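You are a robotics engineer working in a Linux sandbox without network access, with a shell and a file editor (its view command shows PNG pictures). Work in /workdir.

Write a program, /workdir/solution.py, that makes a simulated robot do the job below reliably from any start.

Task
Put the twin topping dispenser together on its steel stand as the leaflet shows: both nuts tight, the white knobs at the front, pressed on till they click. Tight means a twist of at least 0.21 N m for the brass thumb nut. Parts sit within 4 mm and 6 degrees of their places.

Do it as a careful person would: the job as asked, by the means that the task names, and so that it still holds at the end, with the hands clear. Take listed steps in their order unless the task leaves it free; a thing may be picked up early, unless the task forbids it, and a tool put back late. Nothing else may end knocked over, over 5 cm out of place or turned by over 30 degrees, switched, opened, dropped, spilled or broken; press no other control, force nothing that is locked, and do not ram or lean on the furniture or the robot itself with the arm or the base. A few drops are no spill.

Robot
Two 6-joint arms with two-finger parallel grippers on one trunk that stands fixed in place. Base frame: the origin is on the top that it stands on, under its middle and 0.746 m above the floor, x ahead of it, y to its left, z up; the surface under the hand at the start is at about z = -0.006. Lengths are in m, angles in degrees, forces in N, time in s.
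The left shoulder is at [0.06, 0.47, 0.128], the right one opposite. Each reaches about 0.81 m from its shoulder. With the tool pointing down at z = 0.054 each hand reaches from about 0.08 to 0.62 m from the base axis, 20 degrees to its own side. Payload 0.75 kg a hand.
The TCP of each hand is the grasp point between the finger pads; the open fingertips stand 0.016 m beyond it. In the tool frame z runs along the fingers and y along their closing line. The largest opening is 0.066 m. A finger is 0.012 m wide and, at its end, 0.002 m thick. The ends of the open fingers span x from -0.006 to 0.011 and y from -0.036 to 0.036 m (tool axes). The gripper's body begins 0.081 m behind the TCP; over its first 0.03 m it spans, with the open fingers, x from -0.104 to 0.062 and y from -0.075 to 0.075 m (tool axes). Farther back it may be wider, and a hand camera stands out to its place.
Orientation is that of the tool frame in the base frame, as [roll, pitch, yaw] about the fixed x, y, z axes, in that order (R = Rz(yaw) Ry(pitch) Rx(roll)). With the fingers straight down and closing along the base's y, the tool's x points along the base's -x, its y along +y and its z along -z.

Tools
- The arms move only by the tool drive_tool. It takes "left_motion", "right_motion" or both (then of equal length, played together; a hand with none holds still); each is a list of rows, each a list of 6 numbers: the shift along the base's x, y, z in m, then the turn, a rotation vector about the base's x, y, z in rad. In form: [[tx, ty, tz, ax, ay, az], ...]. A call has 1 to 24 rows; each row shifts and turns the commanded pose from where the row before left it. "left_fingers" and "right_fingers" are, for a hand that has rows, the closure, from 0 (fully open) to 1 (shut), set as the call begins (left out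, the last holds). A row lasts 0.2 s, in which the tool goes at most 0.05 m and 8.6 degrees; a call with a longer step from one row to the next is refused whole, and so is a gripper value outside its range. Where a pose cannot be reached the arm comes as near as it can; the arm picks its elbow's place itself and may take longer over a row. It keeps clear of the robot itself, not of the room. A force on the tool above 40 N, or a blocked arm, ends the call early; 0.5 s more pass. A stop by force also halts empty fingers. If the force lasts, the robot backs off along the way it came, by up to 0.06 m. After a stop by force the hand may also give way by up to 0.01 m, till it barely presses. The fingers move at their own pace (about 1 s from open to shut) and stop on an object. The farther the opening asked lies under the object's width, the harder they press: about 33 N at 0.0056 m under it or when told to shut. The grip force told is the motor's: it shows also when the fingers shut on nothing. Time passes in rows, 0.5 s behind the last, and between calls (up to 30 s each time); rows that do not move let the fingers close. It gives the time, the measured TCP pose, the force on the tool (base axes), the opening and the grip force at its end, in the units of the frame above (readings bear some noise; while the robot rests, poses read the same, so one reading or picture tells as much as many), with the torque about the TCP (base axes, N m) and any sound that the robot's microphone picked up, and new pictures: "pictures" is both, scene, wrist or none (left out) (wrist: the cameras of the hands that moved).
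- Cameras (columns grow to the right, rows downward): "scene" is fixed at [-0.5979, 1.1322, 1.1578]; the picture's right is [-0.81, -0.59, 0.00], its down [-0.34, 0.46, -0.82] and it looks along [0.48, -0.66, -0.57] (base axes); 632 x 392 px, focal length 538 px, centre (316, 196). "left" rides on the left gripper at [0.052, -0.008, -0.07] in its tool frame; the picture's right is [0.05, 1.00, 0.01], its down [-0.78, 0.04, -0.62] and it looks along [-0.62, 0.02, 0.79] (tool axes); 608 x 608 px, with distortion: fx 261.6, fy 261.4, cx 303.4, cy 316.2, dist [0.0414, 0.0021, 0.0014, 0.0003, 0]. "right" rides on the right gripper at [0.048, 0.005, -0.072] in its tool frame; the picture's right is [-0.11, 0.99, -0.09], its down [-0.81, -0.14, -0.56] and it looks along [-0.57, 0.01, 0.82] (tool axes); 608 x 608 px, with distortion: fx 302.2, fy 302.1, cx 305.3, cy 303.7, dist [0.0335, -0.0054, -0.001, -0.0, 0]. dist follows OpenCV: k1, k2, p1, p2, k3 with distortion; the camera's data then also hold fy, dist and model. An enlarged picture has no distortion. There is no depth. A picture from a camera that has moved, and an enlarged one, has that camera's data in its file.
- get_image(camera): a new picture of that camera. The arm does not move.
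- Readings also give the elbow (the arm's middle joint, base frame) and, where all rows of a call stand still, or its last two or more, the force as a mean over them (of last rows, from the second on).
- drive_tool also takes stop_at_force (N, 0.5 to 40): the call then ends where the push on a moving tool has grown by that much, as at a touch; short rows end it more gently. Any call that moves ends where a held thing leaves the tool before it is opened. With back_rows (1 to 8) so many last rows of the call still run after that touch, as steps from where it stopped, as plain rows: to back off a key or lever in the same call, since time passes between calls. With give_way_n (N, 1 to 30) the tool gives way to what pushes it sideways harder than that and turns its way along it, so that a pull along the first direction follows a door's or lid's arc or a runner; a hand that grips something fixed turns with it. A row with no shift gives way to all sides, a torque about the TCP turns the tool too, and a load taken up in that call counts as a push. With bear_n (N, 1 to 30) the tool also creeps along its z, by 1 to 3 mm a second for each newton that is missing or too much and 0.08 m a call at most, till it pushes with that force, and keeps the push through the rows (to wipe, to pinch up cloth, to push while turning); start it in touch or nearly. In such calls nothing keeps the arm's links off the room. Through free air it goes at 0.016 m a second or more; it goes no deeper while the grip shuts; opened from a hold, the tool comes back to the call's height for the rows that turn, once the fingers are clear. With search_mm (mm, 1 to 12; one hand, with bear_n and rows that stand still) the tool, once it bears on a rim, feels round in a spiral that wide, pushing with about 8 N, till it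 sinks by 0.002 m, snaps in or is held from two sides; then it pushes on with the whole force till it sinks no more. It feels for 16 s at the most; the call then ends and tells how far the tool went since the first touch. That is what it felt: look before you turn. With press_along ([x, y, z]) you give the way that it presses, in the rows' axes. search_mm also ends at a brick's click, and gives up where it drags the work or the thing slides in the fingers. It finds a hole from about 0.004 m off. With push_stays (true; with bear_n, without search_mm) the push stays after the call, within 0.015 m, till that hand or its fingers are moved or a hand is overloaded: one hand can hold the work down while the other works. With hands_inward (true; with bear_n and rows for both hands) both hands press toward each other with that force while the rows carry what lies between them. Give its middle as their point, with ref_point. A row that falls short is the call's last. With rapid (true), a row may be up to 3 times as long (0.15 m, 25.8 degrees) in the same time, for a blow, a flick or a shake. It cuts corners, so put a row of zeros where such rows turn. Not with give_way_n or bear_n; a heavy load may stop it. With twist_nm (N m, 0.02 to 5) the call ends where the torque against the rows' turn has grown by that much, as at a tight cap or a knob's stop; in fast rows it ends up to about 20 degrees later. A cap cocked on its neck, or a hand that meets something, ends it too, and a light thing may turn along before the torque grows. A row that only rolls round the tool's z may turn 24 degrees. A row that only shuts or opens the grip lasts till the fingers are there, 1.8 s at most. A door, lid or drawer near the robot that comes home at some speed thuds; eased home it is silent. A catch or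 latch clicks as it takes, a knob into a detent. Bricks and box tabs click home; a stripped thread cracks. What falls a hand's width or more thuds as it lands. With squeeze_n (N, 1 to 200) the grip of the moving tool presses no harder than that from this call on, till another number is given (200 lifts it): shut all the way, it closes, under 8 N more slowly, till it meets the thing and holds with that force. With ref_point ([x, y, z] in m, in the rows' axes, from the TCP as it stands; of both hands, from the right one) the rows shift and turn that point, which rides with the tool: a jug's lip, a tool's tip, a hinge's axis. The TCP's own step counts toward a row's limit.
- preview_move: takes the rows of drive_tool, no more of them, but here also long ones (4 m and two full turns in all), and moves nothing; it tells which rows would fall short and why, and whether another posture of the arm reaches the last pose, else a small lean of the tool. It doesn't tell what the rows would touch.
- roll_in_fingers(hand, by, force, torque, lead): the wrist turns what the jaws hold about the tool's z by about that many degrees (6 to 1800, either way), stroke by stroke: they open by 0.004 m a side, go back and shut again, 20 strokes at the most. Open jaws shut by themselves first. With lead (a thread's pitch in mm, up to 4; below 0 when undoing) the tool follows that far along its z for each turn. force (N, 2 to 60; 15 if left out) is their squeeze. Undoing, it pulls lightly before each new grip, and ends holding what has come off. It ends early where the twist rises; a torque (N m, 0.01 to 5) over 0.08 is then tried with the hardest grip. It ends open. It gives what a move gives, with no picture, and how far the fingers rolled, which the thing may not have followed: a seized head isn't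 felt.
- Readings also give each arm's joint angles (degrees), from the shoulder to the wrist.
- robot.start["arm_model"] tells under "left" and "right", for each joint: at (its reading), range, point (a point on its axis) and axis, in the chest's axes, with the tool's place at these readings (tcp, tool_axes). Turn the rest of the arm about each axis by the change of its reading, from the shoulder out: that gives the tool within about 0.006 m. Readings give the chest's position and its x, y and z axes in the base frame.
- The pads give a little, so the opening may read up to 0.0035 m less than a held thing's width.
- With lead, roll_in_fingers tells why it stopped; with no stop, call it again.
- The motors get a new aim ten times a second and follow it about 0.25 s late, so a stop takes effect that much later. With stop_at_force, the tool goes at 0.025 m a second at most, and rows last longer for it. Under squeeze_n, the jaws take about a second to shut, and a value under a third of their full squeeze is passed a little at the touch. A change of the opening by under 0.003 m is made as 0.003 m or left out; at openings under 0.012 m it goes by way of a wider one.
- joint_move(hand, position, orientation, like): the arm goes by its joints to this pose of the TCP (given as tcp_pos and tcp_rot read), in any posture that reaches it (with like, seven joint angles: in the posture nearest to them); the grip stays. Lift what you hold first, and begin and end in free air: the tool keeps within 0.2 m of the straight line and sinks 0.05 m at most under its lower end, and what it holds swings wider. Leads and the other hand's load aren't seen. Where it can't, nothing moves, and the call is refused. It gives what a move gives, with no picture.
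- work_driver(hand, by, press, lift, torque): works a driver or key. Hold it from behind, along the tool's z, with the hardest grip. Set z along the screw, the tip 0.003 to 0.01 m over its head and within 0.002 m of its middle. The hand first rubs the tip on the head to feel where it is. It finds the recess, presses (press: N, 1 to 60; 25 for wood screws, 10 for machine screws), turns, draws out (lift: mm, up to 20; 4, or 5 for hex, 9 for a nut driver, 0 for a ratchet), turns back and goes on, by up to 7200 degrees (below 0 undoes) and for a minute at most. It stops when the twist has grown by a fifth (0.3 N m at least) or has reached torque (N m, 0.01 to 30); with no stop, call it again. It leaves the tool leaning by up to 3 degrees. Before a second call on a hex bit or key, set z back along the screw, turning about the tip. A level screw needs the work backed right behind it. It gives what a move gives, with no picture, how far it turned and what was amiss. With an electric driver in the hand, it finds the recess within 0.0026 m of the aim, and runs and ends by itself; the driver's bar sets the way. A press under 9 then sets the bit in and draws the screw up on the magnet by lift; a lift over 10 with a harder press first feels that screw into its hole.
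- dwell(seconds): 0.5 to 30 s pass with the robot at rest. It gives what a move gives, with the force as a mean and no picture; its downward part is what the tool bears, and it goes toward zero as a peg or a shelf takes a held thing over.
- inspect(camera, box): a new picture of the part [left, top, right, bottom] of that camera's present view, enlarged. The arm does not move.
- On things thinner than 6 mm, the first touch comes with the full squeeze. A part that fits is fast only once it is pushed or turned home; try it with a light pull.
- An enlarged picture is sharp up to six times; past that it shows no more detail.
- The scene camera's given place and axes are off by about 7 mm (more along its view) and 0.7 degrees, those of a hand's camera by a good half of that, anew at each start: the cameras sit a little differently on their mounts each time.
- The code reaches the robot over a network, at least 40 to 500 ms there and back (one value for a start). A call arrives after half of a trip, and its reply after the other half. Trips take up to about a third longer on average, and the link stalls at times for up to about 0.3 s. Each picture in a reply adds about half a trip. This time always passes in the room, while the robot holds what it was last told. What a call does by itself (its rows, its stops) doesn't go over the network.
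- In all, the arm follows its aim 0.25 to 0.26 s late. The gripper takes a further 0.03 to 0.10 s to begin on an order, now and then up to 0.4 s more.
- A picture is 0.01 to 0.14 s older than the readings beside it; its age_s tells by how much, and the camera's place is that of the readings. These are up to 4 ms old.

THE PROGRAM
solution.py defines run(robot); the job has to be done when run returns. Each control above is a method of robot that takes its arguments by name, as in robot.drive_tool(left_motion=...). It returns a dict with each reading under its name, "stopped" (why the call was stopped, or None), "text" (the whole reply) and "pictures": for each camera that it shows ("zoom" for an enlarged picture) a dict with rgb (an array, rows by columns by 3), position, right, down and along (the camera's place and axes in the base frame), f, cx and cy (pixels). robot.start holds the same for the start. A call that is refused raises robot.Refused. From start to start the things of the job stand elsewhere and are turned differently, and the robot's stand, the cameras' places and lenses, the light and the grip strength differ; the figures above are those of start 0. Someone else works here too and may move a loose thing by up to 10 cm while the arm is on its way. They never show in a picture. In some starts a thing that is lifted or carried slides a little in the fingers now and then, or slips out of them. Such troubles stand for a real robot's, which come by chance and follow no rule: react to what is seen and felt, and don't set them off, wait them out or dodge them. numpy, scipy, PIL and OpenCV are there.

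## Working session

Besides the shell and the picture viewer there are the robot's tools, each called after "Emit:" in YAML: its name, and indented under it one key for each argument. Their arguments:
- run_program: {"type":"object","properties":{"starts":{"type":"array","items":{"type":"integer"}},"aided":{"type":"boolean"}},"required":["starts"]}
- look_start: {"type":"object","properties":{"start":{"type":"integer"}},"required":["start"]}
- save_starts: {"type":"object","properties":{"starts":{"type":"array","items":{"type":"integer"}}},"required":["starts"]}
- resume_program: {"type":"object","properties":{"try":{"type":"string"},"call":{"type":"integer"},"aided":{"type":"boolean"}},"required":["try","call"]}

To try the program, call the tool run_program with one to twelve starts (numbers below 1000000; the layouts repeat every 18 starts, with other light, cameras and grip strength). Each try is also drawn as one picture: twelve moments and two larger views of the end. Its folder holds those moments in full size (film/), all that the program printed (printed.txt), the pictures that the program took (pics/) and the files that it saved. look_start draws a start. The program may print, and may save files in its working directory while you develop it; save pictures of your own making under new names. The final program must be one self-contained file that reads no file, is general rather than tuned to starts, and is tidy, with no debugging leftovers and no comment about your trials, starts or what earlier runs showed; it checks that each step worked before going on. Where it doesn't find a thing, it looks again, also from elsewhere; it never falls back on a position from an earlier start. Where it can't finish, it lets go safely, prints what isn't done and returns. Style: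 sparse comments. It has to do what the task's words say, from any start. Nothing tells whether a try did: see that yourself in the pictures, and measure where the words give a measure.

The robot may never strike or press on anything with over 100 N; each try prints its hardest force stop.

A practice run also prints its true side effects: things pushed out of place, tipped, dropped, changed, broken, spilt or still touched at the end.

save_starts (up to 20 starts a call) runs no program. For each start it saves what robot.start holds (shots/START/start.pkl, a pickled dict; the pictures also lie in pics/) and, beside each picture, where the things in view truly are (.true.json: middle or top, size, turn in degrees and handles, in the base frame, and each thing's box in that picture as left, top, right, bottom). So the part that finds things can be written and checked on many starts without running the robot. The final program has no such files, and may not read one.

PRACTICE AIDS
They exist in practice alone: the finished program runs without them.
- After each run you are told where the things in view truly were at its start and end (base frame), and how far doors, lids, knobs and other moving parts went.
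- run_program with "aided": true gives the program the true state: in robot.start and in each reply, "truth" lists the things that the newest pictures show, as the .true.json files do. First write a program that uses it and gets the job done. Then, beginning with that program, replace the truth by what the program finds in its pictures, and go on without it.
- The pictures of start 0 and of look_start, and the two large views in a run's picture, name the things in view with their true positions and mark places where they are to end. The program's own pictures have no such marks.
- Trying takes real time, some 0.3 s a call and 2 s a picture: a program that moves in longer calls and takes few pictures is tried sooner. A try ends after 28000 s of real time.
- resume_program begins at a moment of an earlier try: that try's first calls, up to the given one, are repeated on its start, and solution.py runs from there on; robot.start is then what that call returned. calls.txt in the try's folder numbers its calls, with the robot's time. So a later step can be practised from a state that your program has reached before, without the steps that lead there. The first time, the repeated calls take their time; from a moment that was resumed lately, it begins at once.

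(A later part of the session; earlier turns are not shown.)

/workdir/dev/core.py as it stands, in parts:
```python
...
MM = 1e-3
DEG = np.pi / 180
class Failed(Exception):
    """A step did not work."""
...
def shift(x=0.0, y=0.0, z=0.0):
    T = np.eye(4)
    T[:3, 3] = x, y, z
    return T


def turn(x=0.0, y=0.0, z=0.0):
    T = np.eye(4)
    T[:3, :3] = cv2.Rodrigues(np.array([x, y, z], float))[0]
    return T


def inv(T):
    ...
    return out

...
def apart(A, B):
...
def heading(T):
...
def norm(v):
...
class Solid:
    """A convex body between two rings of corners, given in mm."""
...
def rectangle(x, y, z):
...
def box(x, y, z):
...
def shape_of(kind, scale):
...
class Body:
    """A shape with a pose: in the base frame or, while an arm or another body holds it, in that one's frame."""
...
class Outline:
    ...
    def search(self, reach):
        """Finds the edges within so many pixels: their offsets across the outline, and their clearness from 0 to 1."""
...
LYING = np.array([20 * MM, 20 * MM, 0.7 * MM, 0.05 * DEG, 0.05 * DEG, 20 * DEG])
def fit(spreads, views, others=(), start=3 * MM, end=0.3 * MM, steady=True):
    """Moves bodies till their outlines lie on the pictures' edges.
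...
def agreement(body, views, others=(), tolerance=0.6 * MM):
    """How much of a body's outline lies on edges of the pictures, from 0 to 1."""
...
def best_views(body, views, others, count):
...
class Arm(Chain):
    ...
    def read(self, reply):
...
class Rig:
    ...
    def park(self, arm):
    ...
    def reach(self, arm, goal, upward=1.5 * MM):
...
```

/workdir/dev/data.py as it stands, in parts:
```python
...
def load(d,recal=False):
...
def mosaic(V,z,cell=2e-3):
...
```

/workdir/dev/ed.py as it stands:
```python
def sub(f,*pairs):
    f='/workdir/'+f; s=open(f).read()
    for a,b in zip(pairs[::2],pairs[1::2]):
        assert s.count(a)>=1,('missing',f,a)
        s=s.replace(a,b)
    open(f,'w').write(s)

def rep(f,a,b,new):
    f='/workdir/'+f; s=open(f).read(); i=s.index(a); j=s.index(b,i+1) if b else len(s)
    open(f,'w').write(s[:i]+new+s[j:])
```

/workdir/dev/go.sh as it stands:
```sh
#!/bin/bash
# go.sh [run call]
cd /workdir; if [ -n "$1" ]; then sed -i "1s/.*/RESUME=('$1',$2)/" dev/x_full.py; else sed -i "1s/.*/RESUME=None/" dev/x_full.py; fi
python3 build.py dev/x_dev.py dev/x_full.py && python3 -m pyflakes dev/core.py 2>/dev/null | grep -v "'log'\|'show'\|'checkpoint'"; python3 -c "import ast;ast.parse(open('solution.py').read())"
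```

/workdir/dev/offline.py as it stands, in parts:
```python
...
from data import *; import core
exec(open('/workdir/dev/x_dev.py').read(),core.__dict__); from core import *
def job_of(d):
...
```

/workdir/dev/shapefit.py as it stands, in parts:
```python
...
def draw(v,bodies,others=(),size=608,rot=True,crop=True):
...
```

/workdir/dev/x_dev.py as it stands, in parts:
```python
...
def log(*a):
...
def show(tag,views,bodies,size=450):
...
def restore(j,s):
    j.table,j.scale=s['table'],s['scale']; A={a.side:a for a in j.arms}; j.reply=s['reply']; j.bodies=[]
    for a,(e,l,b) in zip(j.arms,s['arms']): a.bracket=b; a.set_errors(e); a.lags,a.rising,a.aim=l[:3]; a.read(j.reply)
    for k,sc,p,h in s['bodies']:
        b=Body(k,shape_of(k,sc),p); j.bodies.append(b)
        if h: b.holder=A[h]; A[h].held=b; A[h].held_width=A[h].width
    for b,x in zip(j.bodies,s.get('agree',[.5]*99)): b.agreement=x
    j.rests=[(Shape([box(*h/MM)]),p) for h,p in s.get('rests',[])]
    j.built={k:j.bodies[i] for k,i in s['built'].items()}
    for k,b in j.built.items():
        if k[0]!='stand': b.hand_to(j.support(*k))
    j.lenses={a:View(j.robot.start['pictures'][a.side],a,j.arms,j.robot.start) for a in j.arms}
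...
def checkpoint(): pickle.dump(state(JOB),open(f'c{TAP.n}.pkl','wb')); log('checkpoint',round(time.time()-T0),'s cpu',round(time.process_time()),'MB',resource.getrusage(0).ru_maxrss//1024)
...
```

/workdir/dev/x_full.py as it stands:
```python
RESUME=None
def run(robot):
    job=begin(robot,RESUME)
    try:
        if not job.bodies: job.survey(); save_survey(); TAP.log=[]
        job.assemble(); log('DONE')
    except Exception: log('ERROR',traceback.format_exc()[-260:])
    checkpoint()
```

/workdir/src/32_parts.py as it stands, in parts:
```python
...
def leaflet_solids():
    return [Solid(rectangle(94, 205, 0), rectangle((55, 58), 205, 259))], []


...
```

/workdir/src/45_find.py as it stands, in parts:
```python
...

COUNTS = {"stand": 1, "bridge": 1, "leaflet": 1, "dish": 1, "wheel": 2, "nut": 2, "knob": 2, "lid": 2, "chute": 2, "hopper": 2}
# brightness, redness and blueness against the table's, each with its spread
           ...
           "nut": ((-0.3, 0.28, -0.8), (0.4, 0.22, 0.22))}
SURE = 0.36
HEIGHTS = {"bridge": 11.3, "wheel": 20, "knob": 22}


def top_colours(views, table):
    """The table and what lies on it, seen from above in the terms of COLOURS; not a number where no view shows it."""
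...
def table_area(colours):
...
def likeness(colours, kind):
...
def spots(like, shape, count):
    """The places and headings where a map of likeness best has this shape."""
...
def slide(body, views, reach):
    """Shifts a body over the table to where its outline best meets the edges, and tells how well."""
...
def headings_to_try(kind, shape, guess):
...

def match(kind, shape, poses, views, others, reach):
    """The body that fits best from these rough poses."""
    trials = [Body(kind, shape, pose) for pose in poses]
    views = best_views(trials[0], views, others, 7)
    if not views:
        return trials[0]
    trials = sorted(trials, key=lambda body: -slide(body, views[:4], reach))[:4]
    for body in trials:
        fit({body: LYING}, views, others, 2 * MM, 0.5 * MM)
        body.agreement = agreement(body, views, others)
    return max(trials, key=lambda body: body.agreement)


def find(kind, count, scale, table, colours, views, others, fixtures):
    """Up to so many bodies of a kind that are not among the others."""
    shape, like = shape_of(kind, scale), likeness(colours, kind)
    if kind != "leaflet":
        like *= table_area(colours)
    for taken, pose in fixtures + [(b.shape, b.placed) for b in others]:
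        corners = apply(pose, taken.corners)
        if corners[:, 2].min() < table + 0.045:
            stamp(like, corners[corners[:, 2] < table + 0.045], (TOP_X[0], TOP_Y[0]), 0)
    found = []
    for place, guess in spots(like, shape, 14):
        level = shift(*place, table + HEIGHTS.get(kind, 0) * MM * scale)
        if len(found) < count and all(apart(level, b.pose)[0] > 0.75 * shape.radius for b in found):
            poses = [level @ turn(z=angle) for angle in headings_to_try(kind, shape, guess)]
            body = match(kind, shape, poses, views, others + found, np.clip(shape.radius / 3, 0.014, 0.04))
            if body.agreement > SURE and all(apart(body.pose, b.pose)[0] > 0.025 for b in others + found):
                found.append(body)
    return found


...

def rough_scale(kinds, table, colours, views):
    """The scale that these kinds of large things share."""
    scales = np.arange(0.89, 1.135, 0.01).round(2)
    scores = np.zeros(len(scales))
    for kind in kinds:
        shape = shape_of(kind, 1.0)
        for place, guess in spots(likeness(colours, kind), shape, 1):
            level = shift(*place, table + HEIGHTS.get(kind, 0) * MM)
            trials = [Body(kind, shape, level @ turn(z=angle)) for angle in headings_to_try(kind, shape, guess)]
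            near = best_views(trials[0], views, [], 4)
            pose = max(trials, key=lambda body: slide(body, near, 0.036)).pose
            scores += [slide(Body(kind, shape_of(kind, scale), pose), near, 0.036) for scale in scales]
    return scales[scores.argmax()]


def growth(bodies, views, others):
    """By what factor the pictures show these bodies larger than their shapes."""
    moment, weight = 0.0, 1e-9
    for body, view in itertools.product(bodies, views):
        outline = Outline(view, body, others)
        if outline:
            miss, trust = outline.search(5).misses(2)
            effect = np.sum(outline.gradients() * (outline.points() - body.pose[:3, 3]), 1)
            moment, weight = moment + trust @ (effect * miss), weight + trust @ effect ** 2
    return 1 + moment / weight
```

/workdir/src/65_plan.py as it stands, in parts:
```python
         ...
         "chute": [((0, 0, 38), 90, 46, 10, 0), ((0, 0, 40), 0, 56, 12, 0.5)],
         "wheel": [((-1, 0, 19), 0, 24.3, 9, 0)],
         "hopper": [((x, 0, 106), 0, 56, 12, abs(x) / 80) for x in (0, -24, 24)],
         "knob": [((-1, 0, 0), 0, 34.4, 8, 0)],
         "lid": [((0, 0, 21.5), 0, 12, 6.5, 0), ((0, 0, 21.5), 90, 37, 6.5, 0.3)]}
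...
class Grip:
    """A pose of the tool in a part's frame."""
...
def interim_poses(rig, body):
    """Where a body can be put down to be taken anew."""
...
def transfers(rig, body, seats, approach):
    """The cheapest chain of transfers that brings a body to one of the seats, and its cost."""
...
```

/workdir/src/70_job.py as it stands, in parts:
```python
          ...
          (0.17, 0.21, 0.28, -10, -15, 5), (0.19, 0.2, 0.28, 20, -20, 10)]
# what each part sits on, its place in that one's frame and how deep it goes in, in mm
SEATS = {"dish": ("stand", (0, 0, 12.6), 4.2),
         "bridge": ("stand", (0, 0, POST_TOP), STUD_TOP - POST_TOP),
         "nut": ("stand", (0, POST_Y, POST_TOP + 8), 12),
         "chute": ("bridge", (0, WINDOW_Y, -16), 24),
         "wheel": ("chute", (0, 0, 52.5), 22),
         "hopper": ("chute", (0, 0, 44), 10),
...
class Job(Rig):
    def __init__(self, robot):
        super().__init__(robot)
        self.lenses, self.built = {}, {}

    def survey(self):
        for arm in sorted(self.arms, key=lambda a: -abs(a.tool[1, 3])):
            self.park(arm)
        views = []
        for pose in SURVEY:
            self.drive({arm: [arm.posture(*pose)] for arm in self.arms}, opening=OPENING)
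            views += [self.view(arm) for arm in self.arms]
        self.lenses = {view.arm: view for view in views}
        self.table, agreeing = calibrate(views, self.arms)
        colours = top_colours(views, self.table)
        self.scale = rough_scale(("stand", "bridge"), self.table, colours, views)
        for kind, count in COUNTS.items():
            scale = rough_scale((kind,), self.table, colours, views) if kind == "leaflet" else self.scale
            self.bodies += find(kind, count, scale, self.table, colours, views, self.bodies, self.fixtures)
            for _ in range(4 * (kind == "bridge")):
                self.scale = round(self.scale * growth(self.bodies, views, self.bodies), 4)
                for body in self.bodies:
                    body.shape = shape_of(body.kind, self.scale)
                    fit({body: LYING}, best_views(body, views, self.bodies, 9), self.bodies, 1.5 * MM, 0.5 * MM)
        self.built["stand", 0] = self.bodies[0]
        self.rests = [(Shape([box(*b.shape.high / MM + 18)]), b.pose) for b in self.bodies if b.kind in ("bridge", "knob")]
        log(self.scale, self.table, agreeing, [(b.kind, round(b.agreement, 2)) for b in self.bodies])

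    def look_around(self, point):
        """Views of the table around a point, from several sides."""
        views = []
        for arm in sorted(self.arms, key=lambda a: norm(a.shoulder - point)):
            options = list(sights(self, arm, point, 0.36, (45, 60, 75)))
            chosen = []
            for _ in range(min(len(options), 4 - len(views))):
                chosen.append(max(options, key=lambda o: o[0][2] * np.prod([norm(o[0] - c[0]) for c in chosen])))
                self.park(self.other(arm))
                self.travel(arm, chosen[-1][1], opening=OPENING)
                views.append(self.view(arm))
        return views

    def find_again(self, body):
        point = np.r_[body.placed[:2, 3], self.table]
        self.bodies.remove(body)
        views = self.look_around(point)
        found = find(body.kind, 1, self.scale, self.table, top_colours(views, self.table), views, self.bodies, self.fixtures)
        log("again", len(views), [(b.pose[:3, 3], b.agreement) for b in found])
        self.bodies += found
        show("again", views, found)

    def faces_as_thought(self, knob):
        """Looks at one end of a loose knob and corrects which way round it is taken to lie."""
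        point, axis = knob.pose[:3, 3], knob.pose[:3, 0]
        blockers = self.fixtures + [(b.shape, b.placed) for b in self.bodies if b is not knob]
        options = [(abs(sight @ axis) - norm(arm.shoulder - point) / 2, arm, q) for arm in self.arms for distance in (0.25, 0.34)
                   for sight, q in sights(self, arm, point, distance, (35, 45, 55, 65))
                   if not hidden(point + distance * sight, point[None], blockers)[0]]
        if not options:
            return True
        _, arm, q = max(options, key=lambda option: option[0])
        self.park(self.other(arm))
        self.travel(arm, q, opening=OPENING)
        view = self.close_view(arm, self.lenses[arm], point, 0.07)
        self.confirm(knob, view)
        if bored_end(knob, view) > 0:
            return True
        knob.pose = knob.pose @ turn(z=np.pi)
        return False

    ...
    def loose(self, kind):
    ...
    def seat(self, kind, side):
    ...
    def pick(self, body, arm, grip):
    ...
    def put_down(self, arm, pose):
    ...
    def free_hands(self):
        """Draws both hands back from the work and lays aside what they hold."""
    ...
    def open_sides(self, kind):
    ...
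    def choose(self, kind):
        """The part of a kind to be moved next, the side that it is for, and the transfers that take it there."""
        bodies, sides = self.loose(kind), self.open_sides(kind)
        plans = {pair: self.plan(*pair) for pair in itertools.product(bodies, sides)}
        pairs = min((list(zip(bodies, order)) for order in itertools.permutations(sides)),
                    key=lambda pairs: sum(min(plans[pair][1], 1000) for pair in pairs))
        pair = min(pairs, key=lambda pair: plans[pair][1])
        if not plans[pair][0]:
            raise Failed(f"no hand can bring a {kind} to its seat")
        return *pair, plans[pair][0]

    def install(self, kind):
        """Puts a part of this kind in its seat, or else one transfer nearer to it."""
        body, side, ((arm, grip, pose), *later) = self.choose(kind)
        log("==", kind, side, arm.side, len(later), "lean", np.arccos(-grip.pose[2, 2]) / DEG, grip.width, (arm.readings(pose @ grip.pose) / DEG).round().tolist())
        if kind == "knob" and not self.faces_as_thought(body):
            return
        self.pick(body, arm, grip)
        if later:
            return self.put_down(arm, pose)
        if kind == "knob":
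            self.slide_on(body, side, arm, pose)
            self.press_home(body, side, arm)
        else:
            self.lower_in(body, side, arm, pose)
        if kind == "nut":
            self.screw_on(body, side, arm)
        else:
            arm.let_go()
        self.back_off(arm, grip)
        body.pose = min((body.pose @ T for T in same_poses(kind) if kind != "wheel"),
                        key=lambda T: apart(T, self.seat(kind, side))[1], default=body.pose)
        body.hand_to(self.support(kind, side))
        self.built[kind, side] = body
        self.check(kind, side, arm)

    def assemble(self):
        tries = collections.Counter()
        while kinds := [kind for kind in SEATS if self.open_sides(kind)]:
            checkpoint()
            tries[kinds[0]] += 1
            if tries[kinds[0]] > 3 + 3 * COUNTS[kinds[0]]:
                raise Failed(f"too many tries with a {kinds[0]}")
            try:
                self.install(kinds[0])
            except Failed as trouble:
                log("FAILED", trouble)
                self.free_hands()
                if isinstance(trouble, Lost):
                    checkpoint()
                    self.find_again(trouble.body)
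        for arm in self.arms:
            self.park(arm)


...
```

View /tmp/m.png

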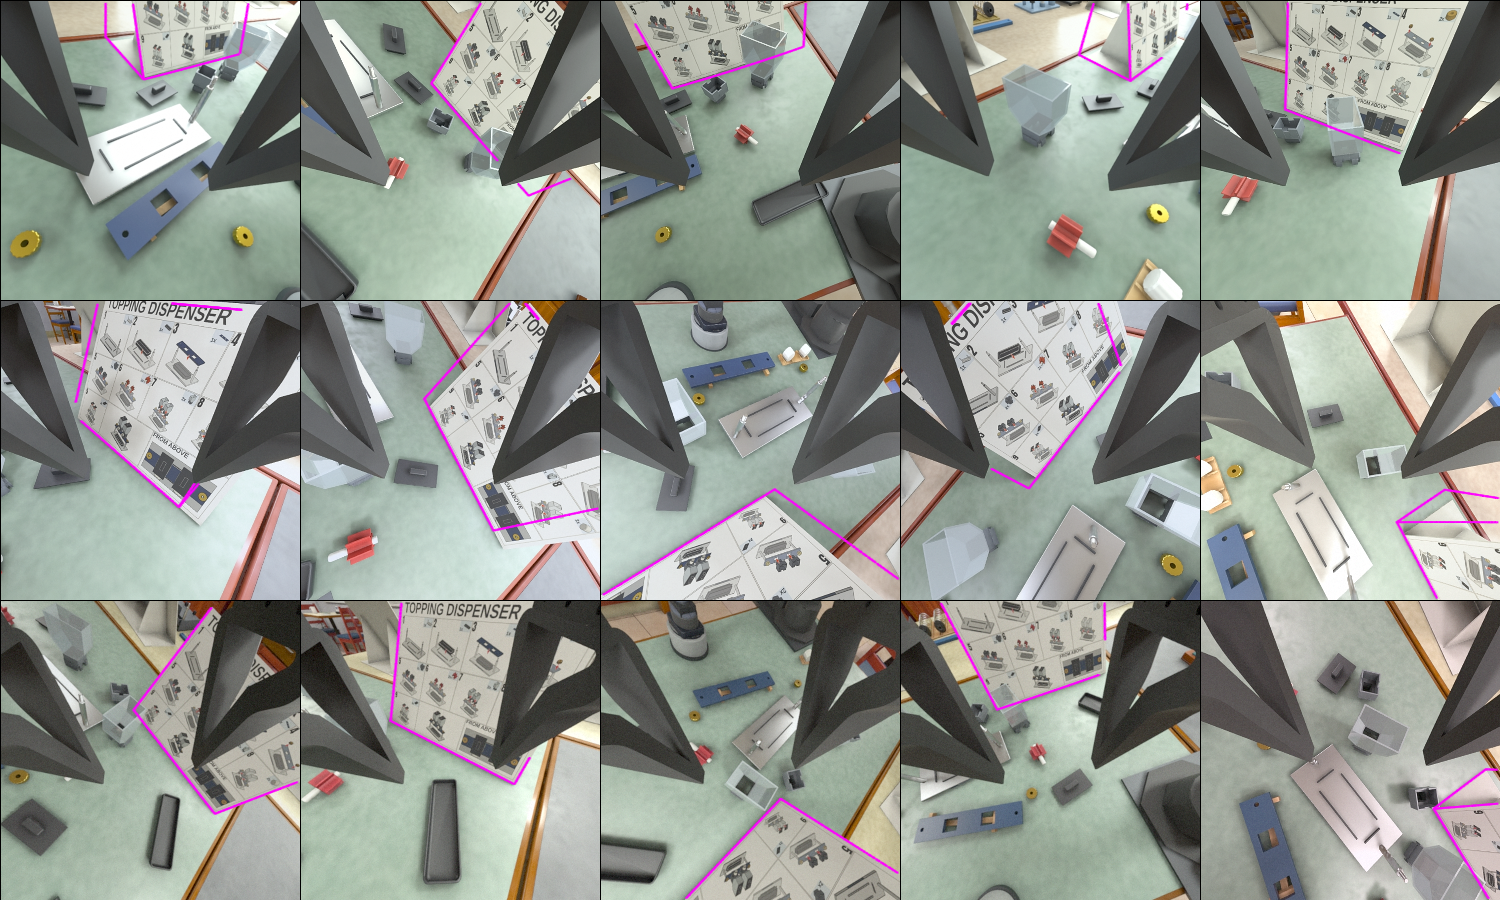

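```bash
cd /workdir; cat > /tmp/e.py <<'E'
exec(open('/workdir/dev/ed.py').read())
rep('src/45_find.py','def rough_scale','def growth','''def rough_poses(kind, table, colours, views):
    """About where a large thing of unknown scale stands, and the views that show it best."""
    shape = shape_of(kind, 1.0)
    for place, guess in spots(likeness(colours, kind), shape, 1):
        level = shift(*place, table + HEIGHTS.get(kind, 0) * MM)
        trials = [Body(kind, shape, level @ turn(z=angle)) for angle in headings_to_try(kind, shape, guess)]
        near = best_views(trials[0], views, [], 7)
        yield max(trials, key=lambda body: slide(body, near[:4], 0.036)).pose, near


def rough_scale(table, colours, views):
    """The scale that the dispenser's parts share."""
    scores = np.zeros(len(SCALES))
    for kind in ("stand", "bridge"):
        for pose, near in rough_poses(kind, table, colours, views):
            scores += [slide(Body(kind, shape_of(kind, scale), pose), near[:4], 0.036) for scale in SCALES]
    return SCALES[scores.argmax()]


def find_leaflet(table, colours, views):
    for pose, near in rough_poses("leaflet", table, colours, views):
        trials = [Body("leaflet", shape_of("leaflet", scale), pose @ shift(0.094 * (scale - 1), aside))
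                  for scale in SCALES for aside in (-0.07, -0.025, 0.025, 0.07)]
        yield best_fitting(trials, near, [], 0.024, len(near))


''')
rep('src/45_find.py','def match(','def find(','''def best_fitting(trials, views, others, reach, rough_views=4):
    """The one of these roughly placed bodies that the views bear out best."""
    trials = sorted(trials, key=lambda body: -slide(body, views[:rough_views], reach))[:4]
    for body in trials if views else []:
        fit({body: LYING}, views, others, 2 * MM, 0.5 * MM)
        body.agreement = agreement(body, views, others)
    return max(trials, key=lambda body: body.agreement)


''')
sub('src/45_find.py','''            poses = [level @ turn(z=angle) for angle in headings_to_try(kind, shape, guess)]
            body = match(kind, shape, poses, views, others + found, np.clip(shape.radius / 3, 0.014, 0.04))
''','''            trials = [Body(kind, shape, level @ turn(z=angle)) for angle in headings_to_try(kind, shape, guess)]
            near = best_views(trials[0], views, others + found, 7)
            body = best_fitting(trials, near, others + found, np.clip(shape.radius / 3, 0.014, 0.04))
''','''    shape, like = shape_of(kind, scale), likeness(colours, kind)
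    if kind != "leaflet":
        like *= table_area(colours)
''','''    shape, like = shape_of(kind, scale), likeness(colours, kind) * table_area(colours)
''','"leaflet": 1, "dish": 1','"dish": 1','SURE = 0.36\n','SURE = 0.36\nSCALES = np.arange(0.89, 1.135, 0.01).round(2)\n')
sub('src/70_job.py','rough_scale(("stand", "bridge"), self.table','rough_scale(self.table',
'''            scale = rough_scale((kind,), self.table, colours, views) if kind == "leaflet" else self.scale
            self.bodies += find(kind, count, scale,''','''            self.bodies += find(kind, count, self.scale,''',
'''            for _ in range(4 * (kind == "bridge")):
                self.scale = round(self.scale * growth(self.bodies, views, self.bodies), 4)
                for body in self.bodies:
                    body.shape = shape_of(body.kind, self.scale)
                    fit({body: LYING}, best_views(body, views, self.bodies, 9), self.bodies, 1.5 * MM, 0.5 * MM)
''','''            if kind == "bridge":
                self.refine_scale(views)
                self.bodies += find_leaflet(self.table, colours, views)
''','''    def look_around(''','''    def refine_scale(self, views):
        for _ in range(4):
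            self.scale = round(self.scale * growth(self.bodies, views, self.bodies), 4)
            for body in self.bodies:
                body.shape = shape_of(body.kind, self.scale)
                fit({body: LYING}, best_views(body, views, self.bodies, 9), self.bodies, 1.5 * MM, 0.5 * MM)

    def look_around(''',
'''        if not plans[pair][0]:
            raise Failed(f"no hand can bring a {kind} to its seat")
        return *pair, plans[pair][0]
''','''        return *pair, plans[pair][0]

    def stranded(self):
        """The first loose part that no hand could bring to its seat when its turn comes."""
        ahead = copy.copy(self)
        ahead.built, ahead.bodies = dict(self.built), list(self.bodies)
        for kind in SEATS:
            while ahead.open_sides(kind):
                body, side, chain = ahead.choose(kind)
                if not chain:
                    return body
                ahead.bodies[ahead.bodies.index(body)] = ahead.built[kind, side] = Body(kind, body.shape, ahead.seat(kind, side))

    def way_to_the_open(self, body, crowded):
        places = [pose for pose in interim_poses(self, body) if pose[0, 3] < 0.42 and apart(pose, crowded.pose)[0] > 0.15]
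        return transfers(self, body, places, shift(z=0.04))[0] if places else []

    def make_room(self, body):
        """Moves a part that is hard to get at into the open, or else one that is in its way."""
        others = sorted((b for kind in SEATS for b in self.loose(kind)), key=lambda b: apart(b.pose, body.pose)[0] - b.shape.high[2])
        for mover in [body] + [b for b in others if b is not body][:3]:
            for arm, grip, pose in self.way_to_the_open(mover, body):
                log("== room", body.kind, mover.kind, arm.side, pose[:3, 3])
                self.pick(mover, arm, grip)
                return self.put_down(arm, pose)
        raise Failed(f"no hand can get at a {body.kind}")
''','''        body, side, ((arm, grip, pose), *later) = self.choose(kind)
''','''        body, side, chain = self.choose(kind)
        if not chain:
            raise Failed(f"no hand can bring a {kind} to its seat")
        (arm, grip, pose), *later = chain
''')
rep('src/70_job.py','    def find_again','    def faces_as','''    def search(self, kind):
        """Looks for a missing part where it was last, then all over the table."""
        last = self.last_seen.get(kind, (0.3, 0))
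        for place in [last] + sorted(SEARCHED, key=lambda place: norm(np.subtract(place, last))):
            views = self.look_around(np.r_[place, self.table])
            found = views and find(kind, 1, self.scale, self.table, top_colours(views, self.table), views, self.bodies, self.fixtures)
            log("search", len(views), [(b.pose[:3, 3], b.agreement) for b in found])
            show("search", views, found)
            if found:
                self.bodies += found
                return
        raise Failed(f"a {kind} is nowhere to be seen")

''')
rep('src/70_job.py','    def assemble','def run','''    def prepare(self):
        """Sees to it that the hands are empty and that every part is known and within reach."""
        self.free_hands()
        for kind in SEATS:
            while len(self.loose(kind)) < len(self.open_sides(kind)):
                checkpoint()
                self.search(kind)
        for _ in range(4):
            if not (body := self.stranded()):
                break
            self.make_room(body)

    def assemble(self):
        tries, prepared = collections.Counter(), False
        while kinds := [kind for kind in SEATS if self.open_sides(kind)]:
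            checkpoint()
            tries[kinds[0]] += 1
            if tries[kinds[0]] > 3 + 3 * COUNTS[kinds[0]]:
                raise Failed(f"too many tries with a {kinds[0]}")
            try:
                if not prepared:
                    self.prepare()
                self.install(kinds[0])
                prepared = True
            except Failed as trouble:
                log("FAILED", trouble)
                prepared = False
                if isinstance(trouble, Lost):
                    self.bodies.remove(trouble.body)
                    self.last_seen[trouble.body.kind] = trouble.body.pose[:2, 3]
        for arm in self.arms:
            self.park(arm)


''')
sub('src/70_job.py','self.lenses, self.built = {}, {}','self.lenses, self.built, self.last_seen = {}, {}, {}',
'# what each part sits on','SEARCHED = [(0.15, 0.25), (0.45, 0.35), (0.2, 0), (0.5, 0), (0.15, -0.25), (0.4, -0.35)]\n# what each part sits on')
sub('src/65_plan.py','''"wheel": [((-1, 0, 19), 0, 24.3, 9, 0)],''','''"wheel": [((-1, 0, 19), 0, 24.3, 9, 0), ((0, 0, 15), 90, 36, 7.5, 14)],''',
'''for x in (0, -24, 24)],''','''for x in (0, -24, 24)]
         + [((x, 0, 116), 90, 3, 10, 7) for x in (-46.5, 46.5)],''')
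sub('dev/x_dev.py',"agree=[","last=j.last_seen,agree=[","    j.rests=[(Shape","    j.last_seen=s.get('last',{})\n    j.rests=[(Shape",
"A[h].held_width=A[h].width","A[h].held_width=A[h].width; A[h].grip=Grip(b.shape,inv(b.pose),A[h].width,0)","    ims=[]\n","    ims=[]\n    if not views: return\n")
E
python3 /tmp/e.py; dev/go.sh; cat > /tmp/a.py <<'E'
import sys; sys.path.insert(0,'/workdir/dev')
from offline import *
for d in sys.argv[1:]:
    rig,V=load(d); V=V[:22]; C=top_colours(V,rig.table); t=time.time()
    print(d,[(b.pose[:2,3].round(3).tolist(),round(heading(b.pose)/DEG-90),round(b.shape.high[1]*2,3),round(b.agreement,2)) for b in find_leaflet(rig.table,C,V)],round(time.time()-t))
E
export OMP_NUM_THREADS=1; python3 /tmp/a.py 031_start{0,1,3} & python3 /tmp/a.py 031_start{4,5,6}; wait
```

```text
031_start4 [([0.682, -0.27], -88, 0.41, 0.55)] 3
031_start5 [([0.61, -0.299], -89, 0.365, 0.29)] 3
031_start6 [([0.644, -0.299], -90, 0.426, 0.51)] 3
031_start0 [([0.661, -0.331], -84, 0.435, 0.57)] 3
031_start1 [([0.665, -0.206], -84, 0.365, 0.4)] 3
031_start3 [([0.644, -0.36], -89, 0.426, 0.26)] 2
```

```bash
cd /workdir; python3 - <<'E'
exec(open('/workdir/dev/ed.py').read())
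sub('src/32_parts.py','Solid(rectangle(94, 205, 0), rectangle((55, 58), 205, 259))','Solid(rectangle((-94, -91), 205, 0), rectangle((55, 58), 205, 259)), box((-91, 94), 205, (-2, -1))')
E
dev/go.sh; cat > /tmp/b.py <<'E'
import sys; sys.path.insert(0,'/workdir/dev')
from offline import *
ims=[]
for i in (1,3,5):
    rig,V=load(f'031_start{i}'); C=top_colours(V,rig.table); b=next(find_leaflet(rig.table,C,V)); print(b.pose[:3,3],b.agreement,b.shape.high[1],next(rough_poses('leaflet',rig.table,C,V))[0][:3,3],next(spots(likeness(C,'leaflet'),shape_of('leaflet',1.),1)))
    m=cv2.resize(np.vstack([mosaic(V,rig.table+.018),np.uint8(255*likeness(C,'leaflet')[::-1,::-1,None].repeat(3,2))]),(224,300))
    ims.append(np.hstack([m]+[draw(v,[b],(),300,crop=False) for v in best_views(b,V,[],3)]))
cv2.imwrite('/tmp/m.png',np.vstack(ims))
E
python3 /tmp/b.py
```

```text
[ 0.66 -0.21 -0.01] 0.27425931208316906 0.18450000000000003 [ 0.67 -0.12 -0.01] (array([ 0.66, -0.15]), 0.0)
[ 0.68 -0.38 -0.  ] 0.2936380713371295 0.18245000000000003 [ 0.69 -0.41 -0.  ] (array([ 0.66, -0.44]), 0.0)
[ 0.61 -0.3  -0.  ] 0.2995988567154751 0.18245000000000003 [ 0.64 -0.33 -0.  ] (array([ 0.66, -0.35]), 0.0)
```

View /tmp/m.png

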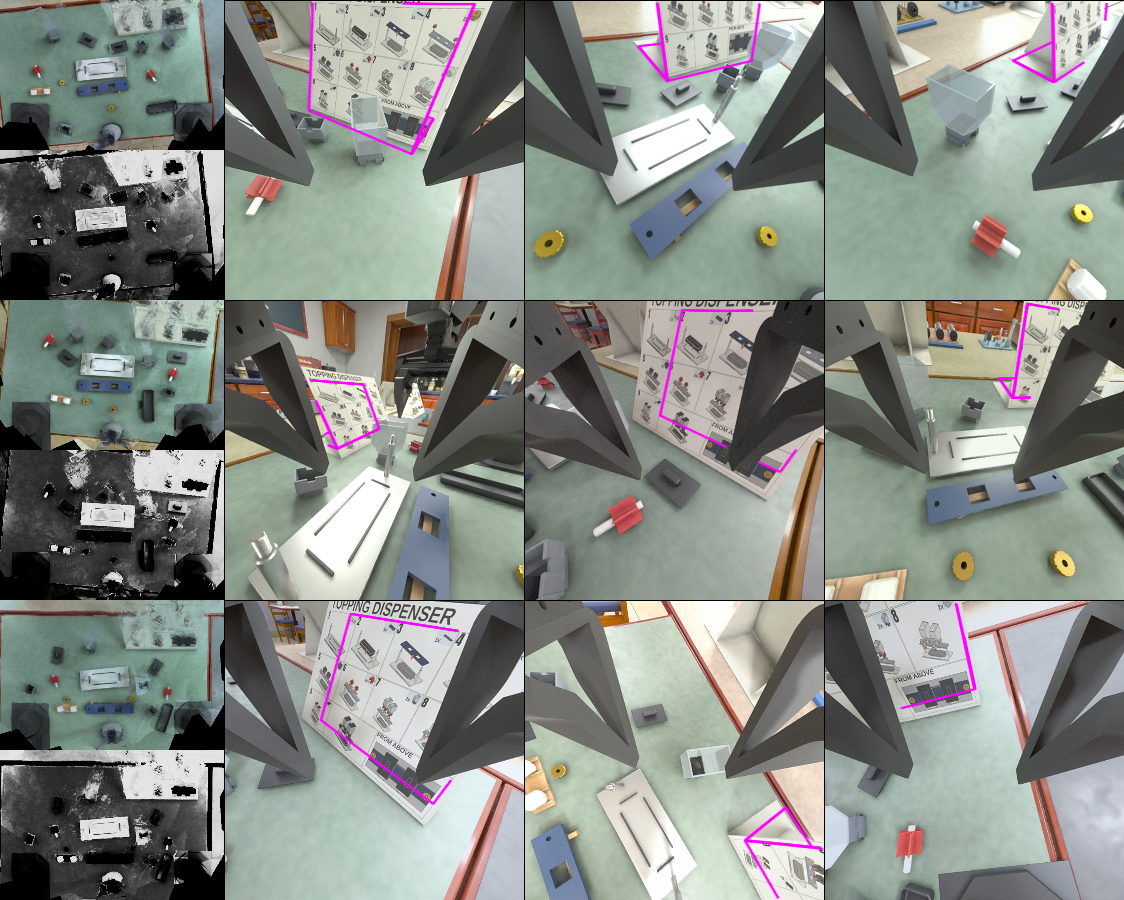

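```bash
cd /workdir && wc -l src/* && cat dev/go.sh build.py
```

```text
  176 src/10_geom.py
  147 src/20_views.py
  116 src/30_shapes.py
   94 src/32_parts.py
   32 src/35_robot.py
  158 src/40_fit.py
  186 src/45_find.py
  332 src/60_motion.py
  220 src/65_plan.py
  450 src/70_job.py
 1911 total
#!/bin/bash
# go.sh [run call]
cd /workdir; if [ -n "$1" ]; then sed -i "1s/.*/RESUME=('$1',$2)/" dev/x_full.py; else sed -i "1s/.*/RESUME=None/" dev/x_full.py; fi
python3 build.py dev/x_dev.py dev/x_full.py && python3 -m pyflakes dev/core.py 2>/dev/null | grep -v "'log'\|'show'\|'checkpoint'"; python3 -c "import ast;ast.parse(open('solution.py').read())"
import glob,sys,os
os.chdir('/workdir')
src='\n\n'.join(open(f).read() for f in sorted(glob.glob('src/*.py')))
open('dev/core.py','w').write(src)
if len(sys.argv)>1:
    open('solution.py','w').write(src if sys.argv[1]=='final' else src+'\n\n'+'\n\n'.join(open(f).read() for f in sys.argv[1:]))
```

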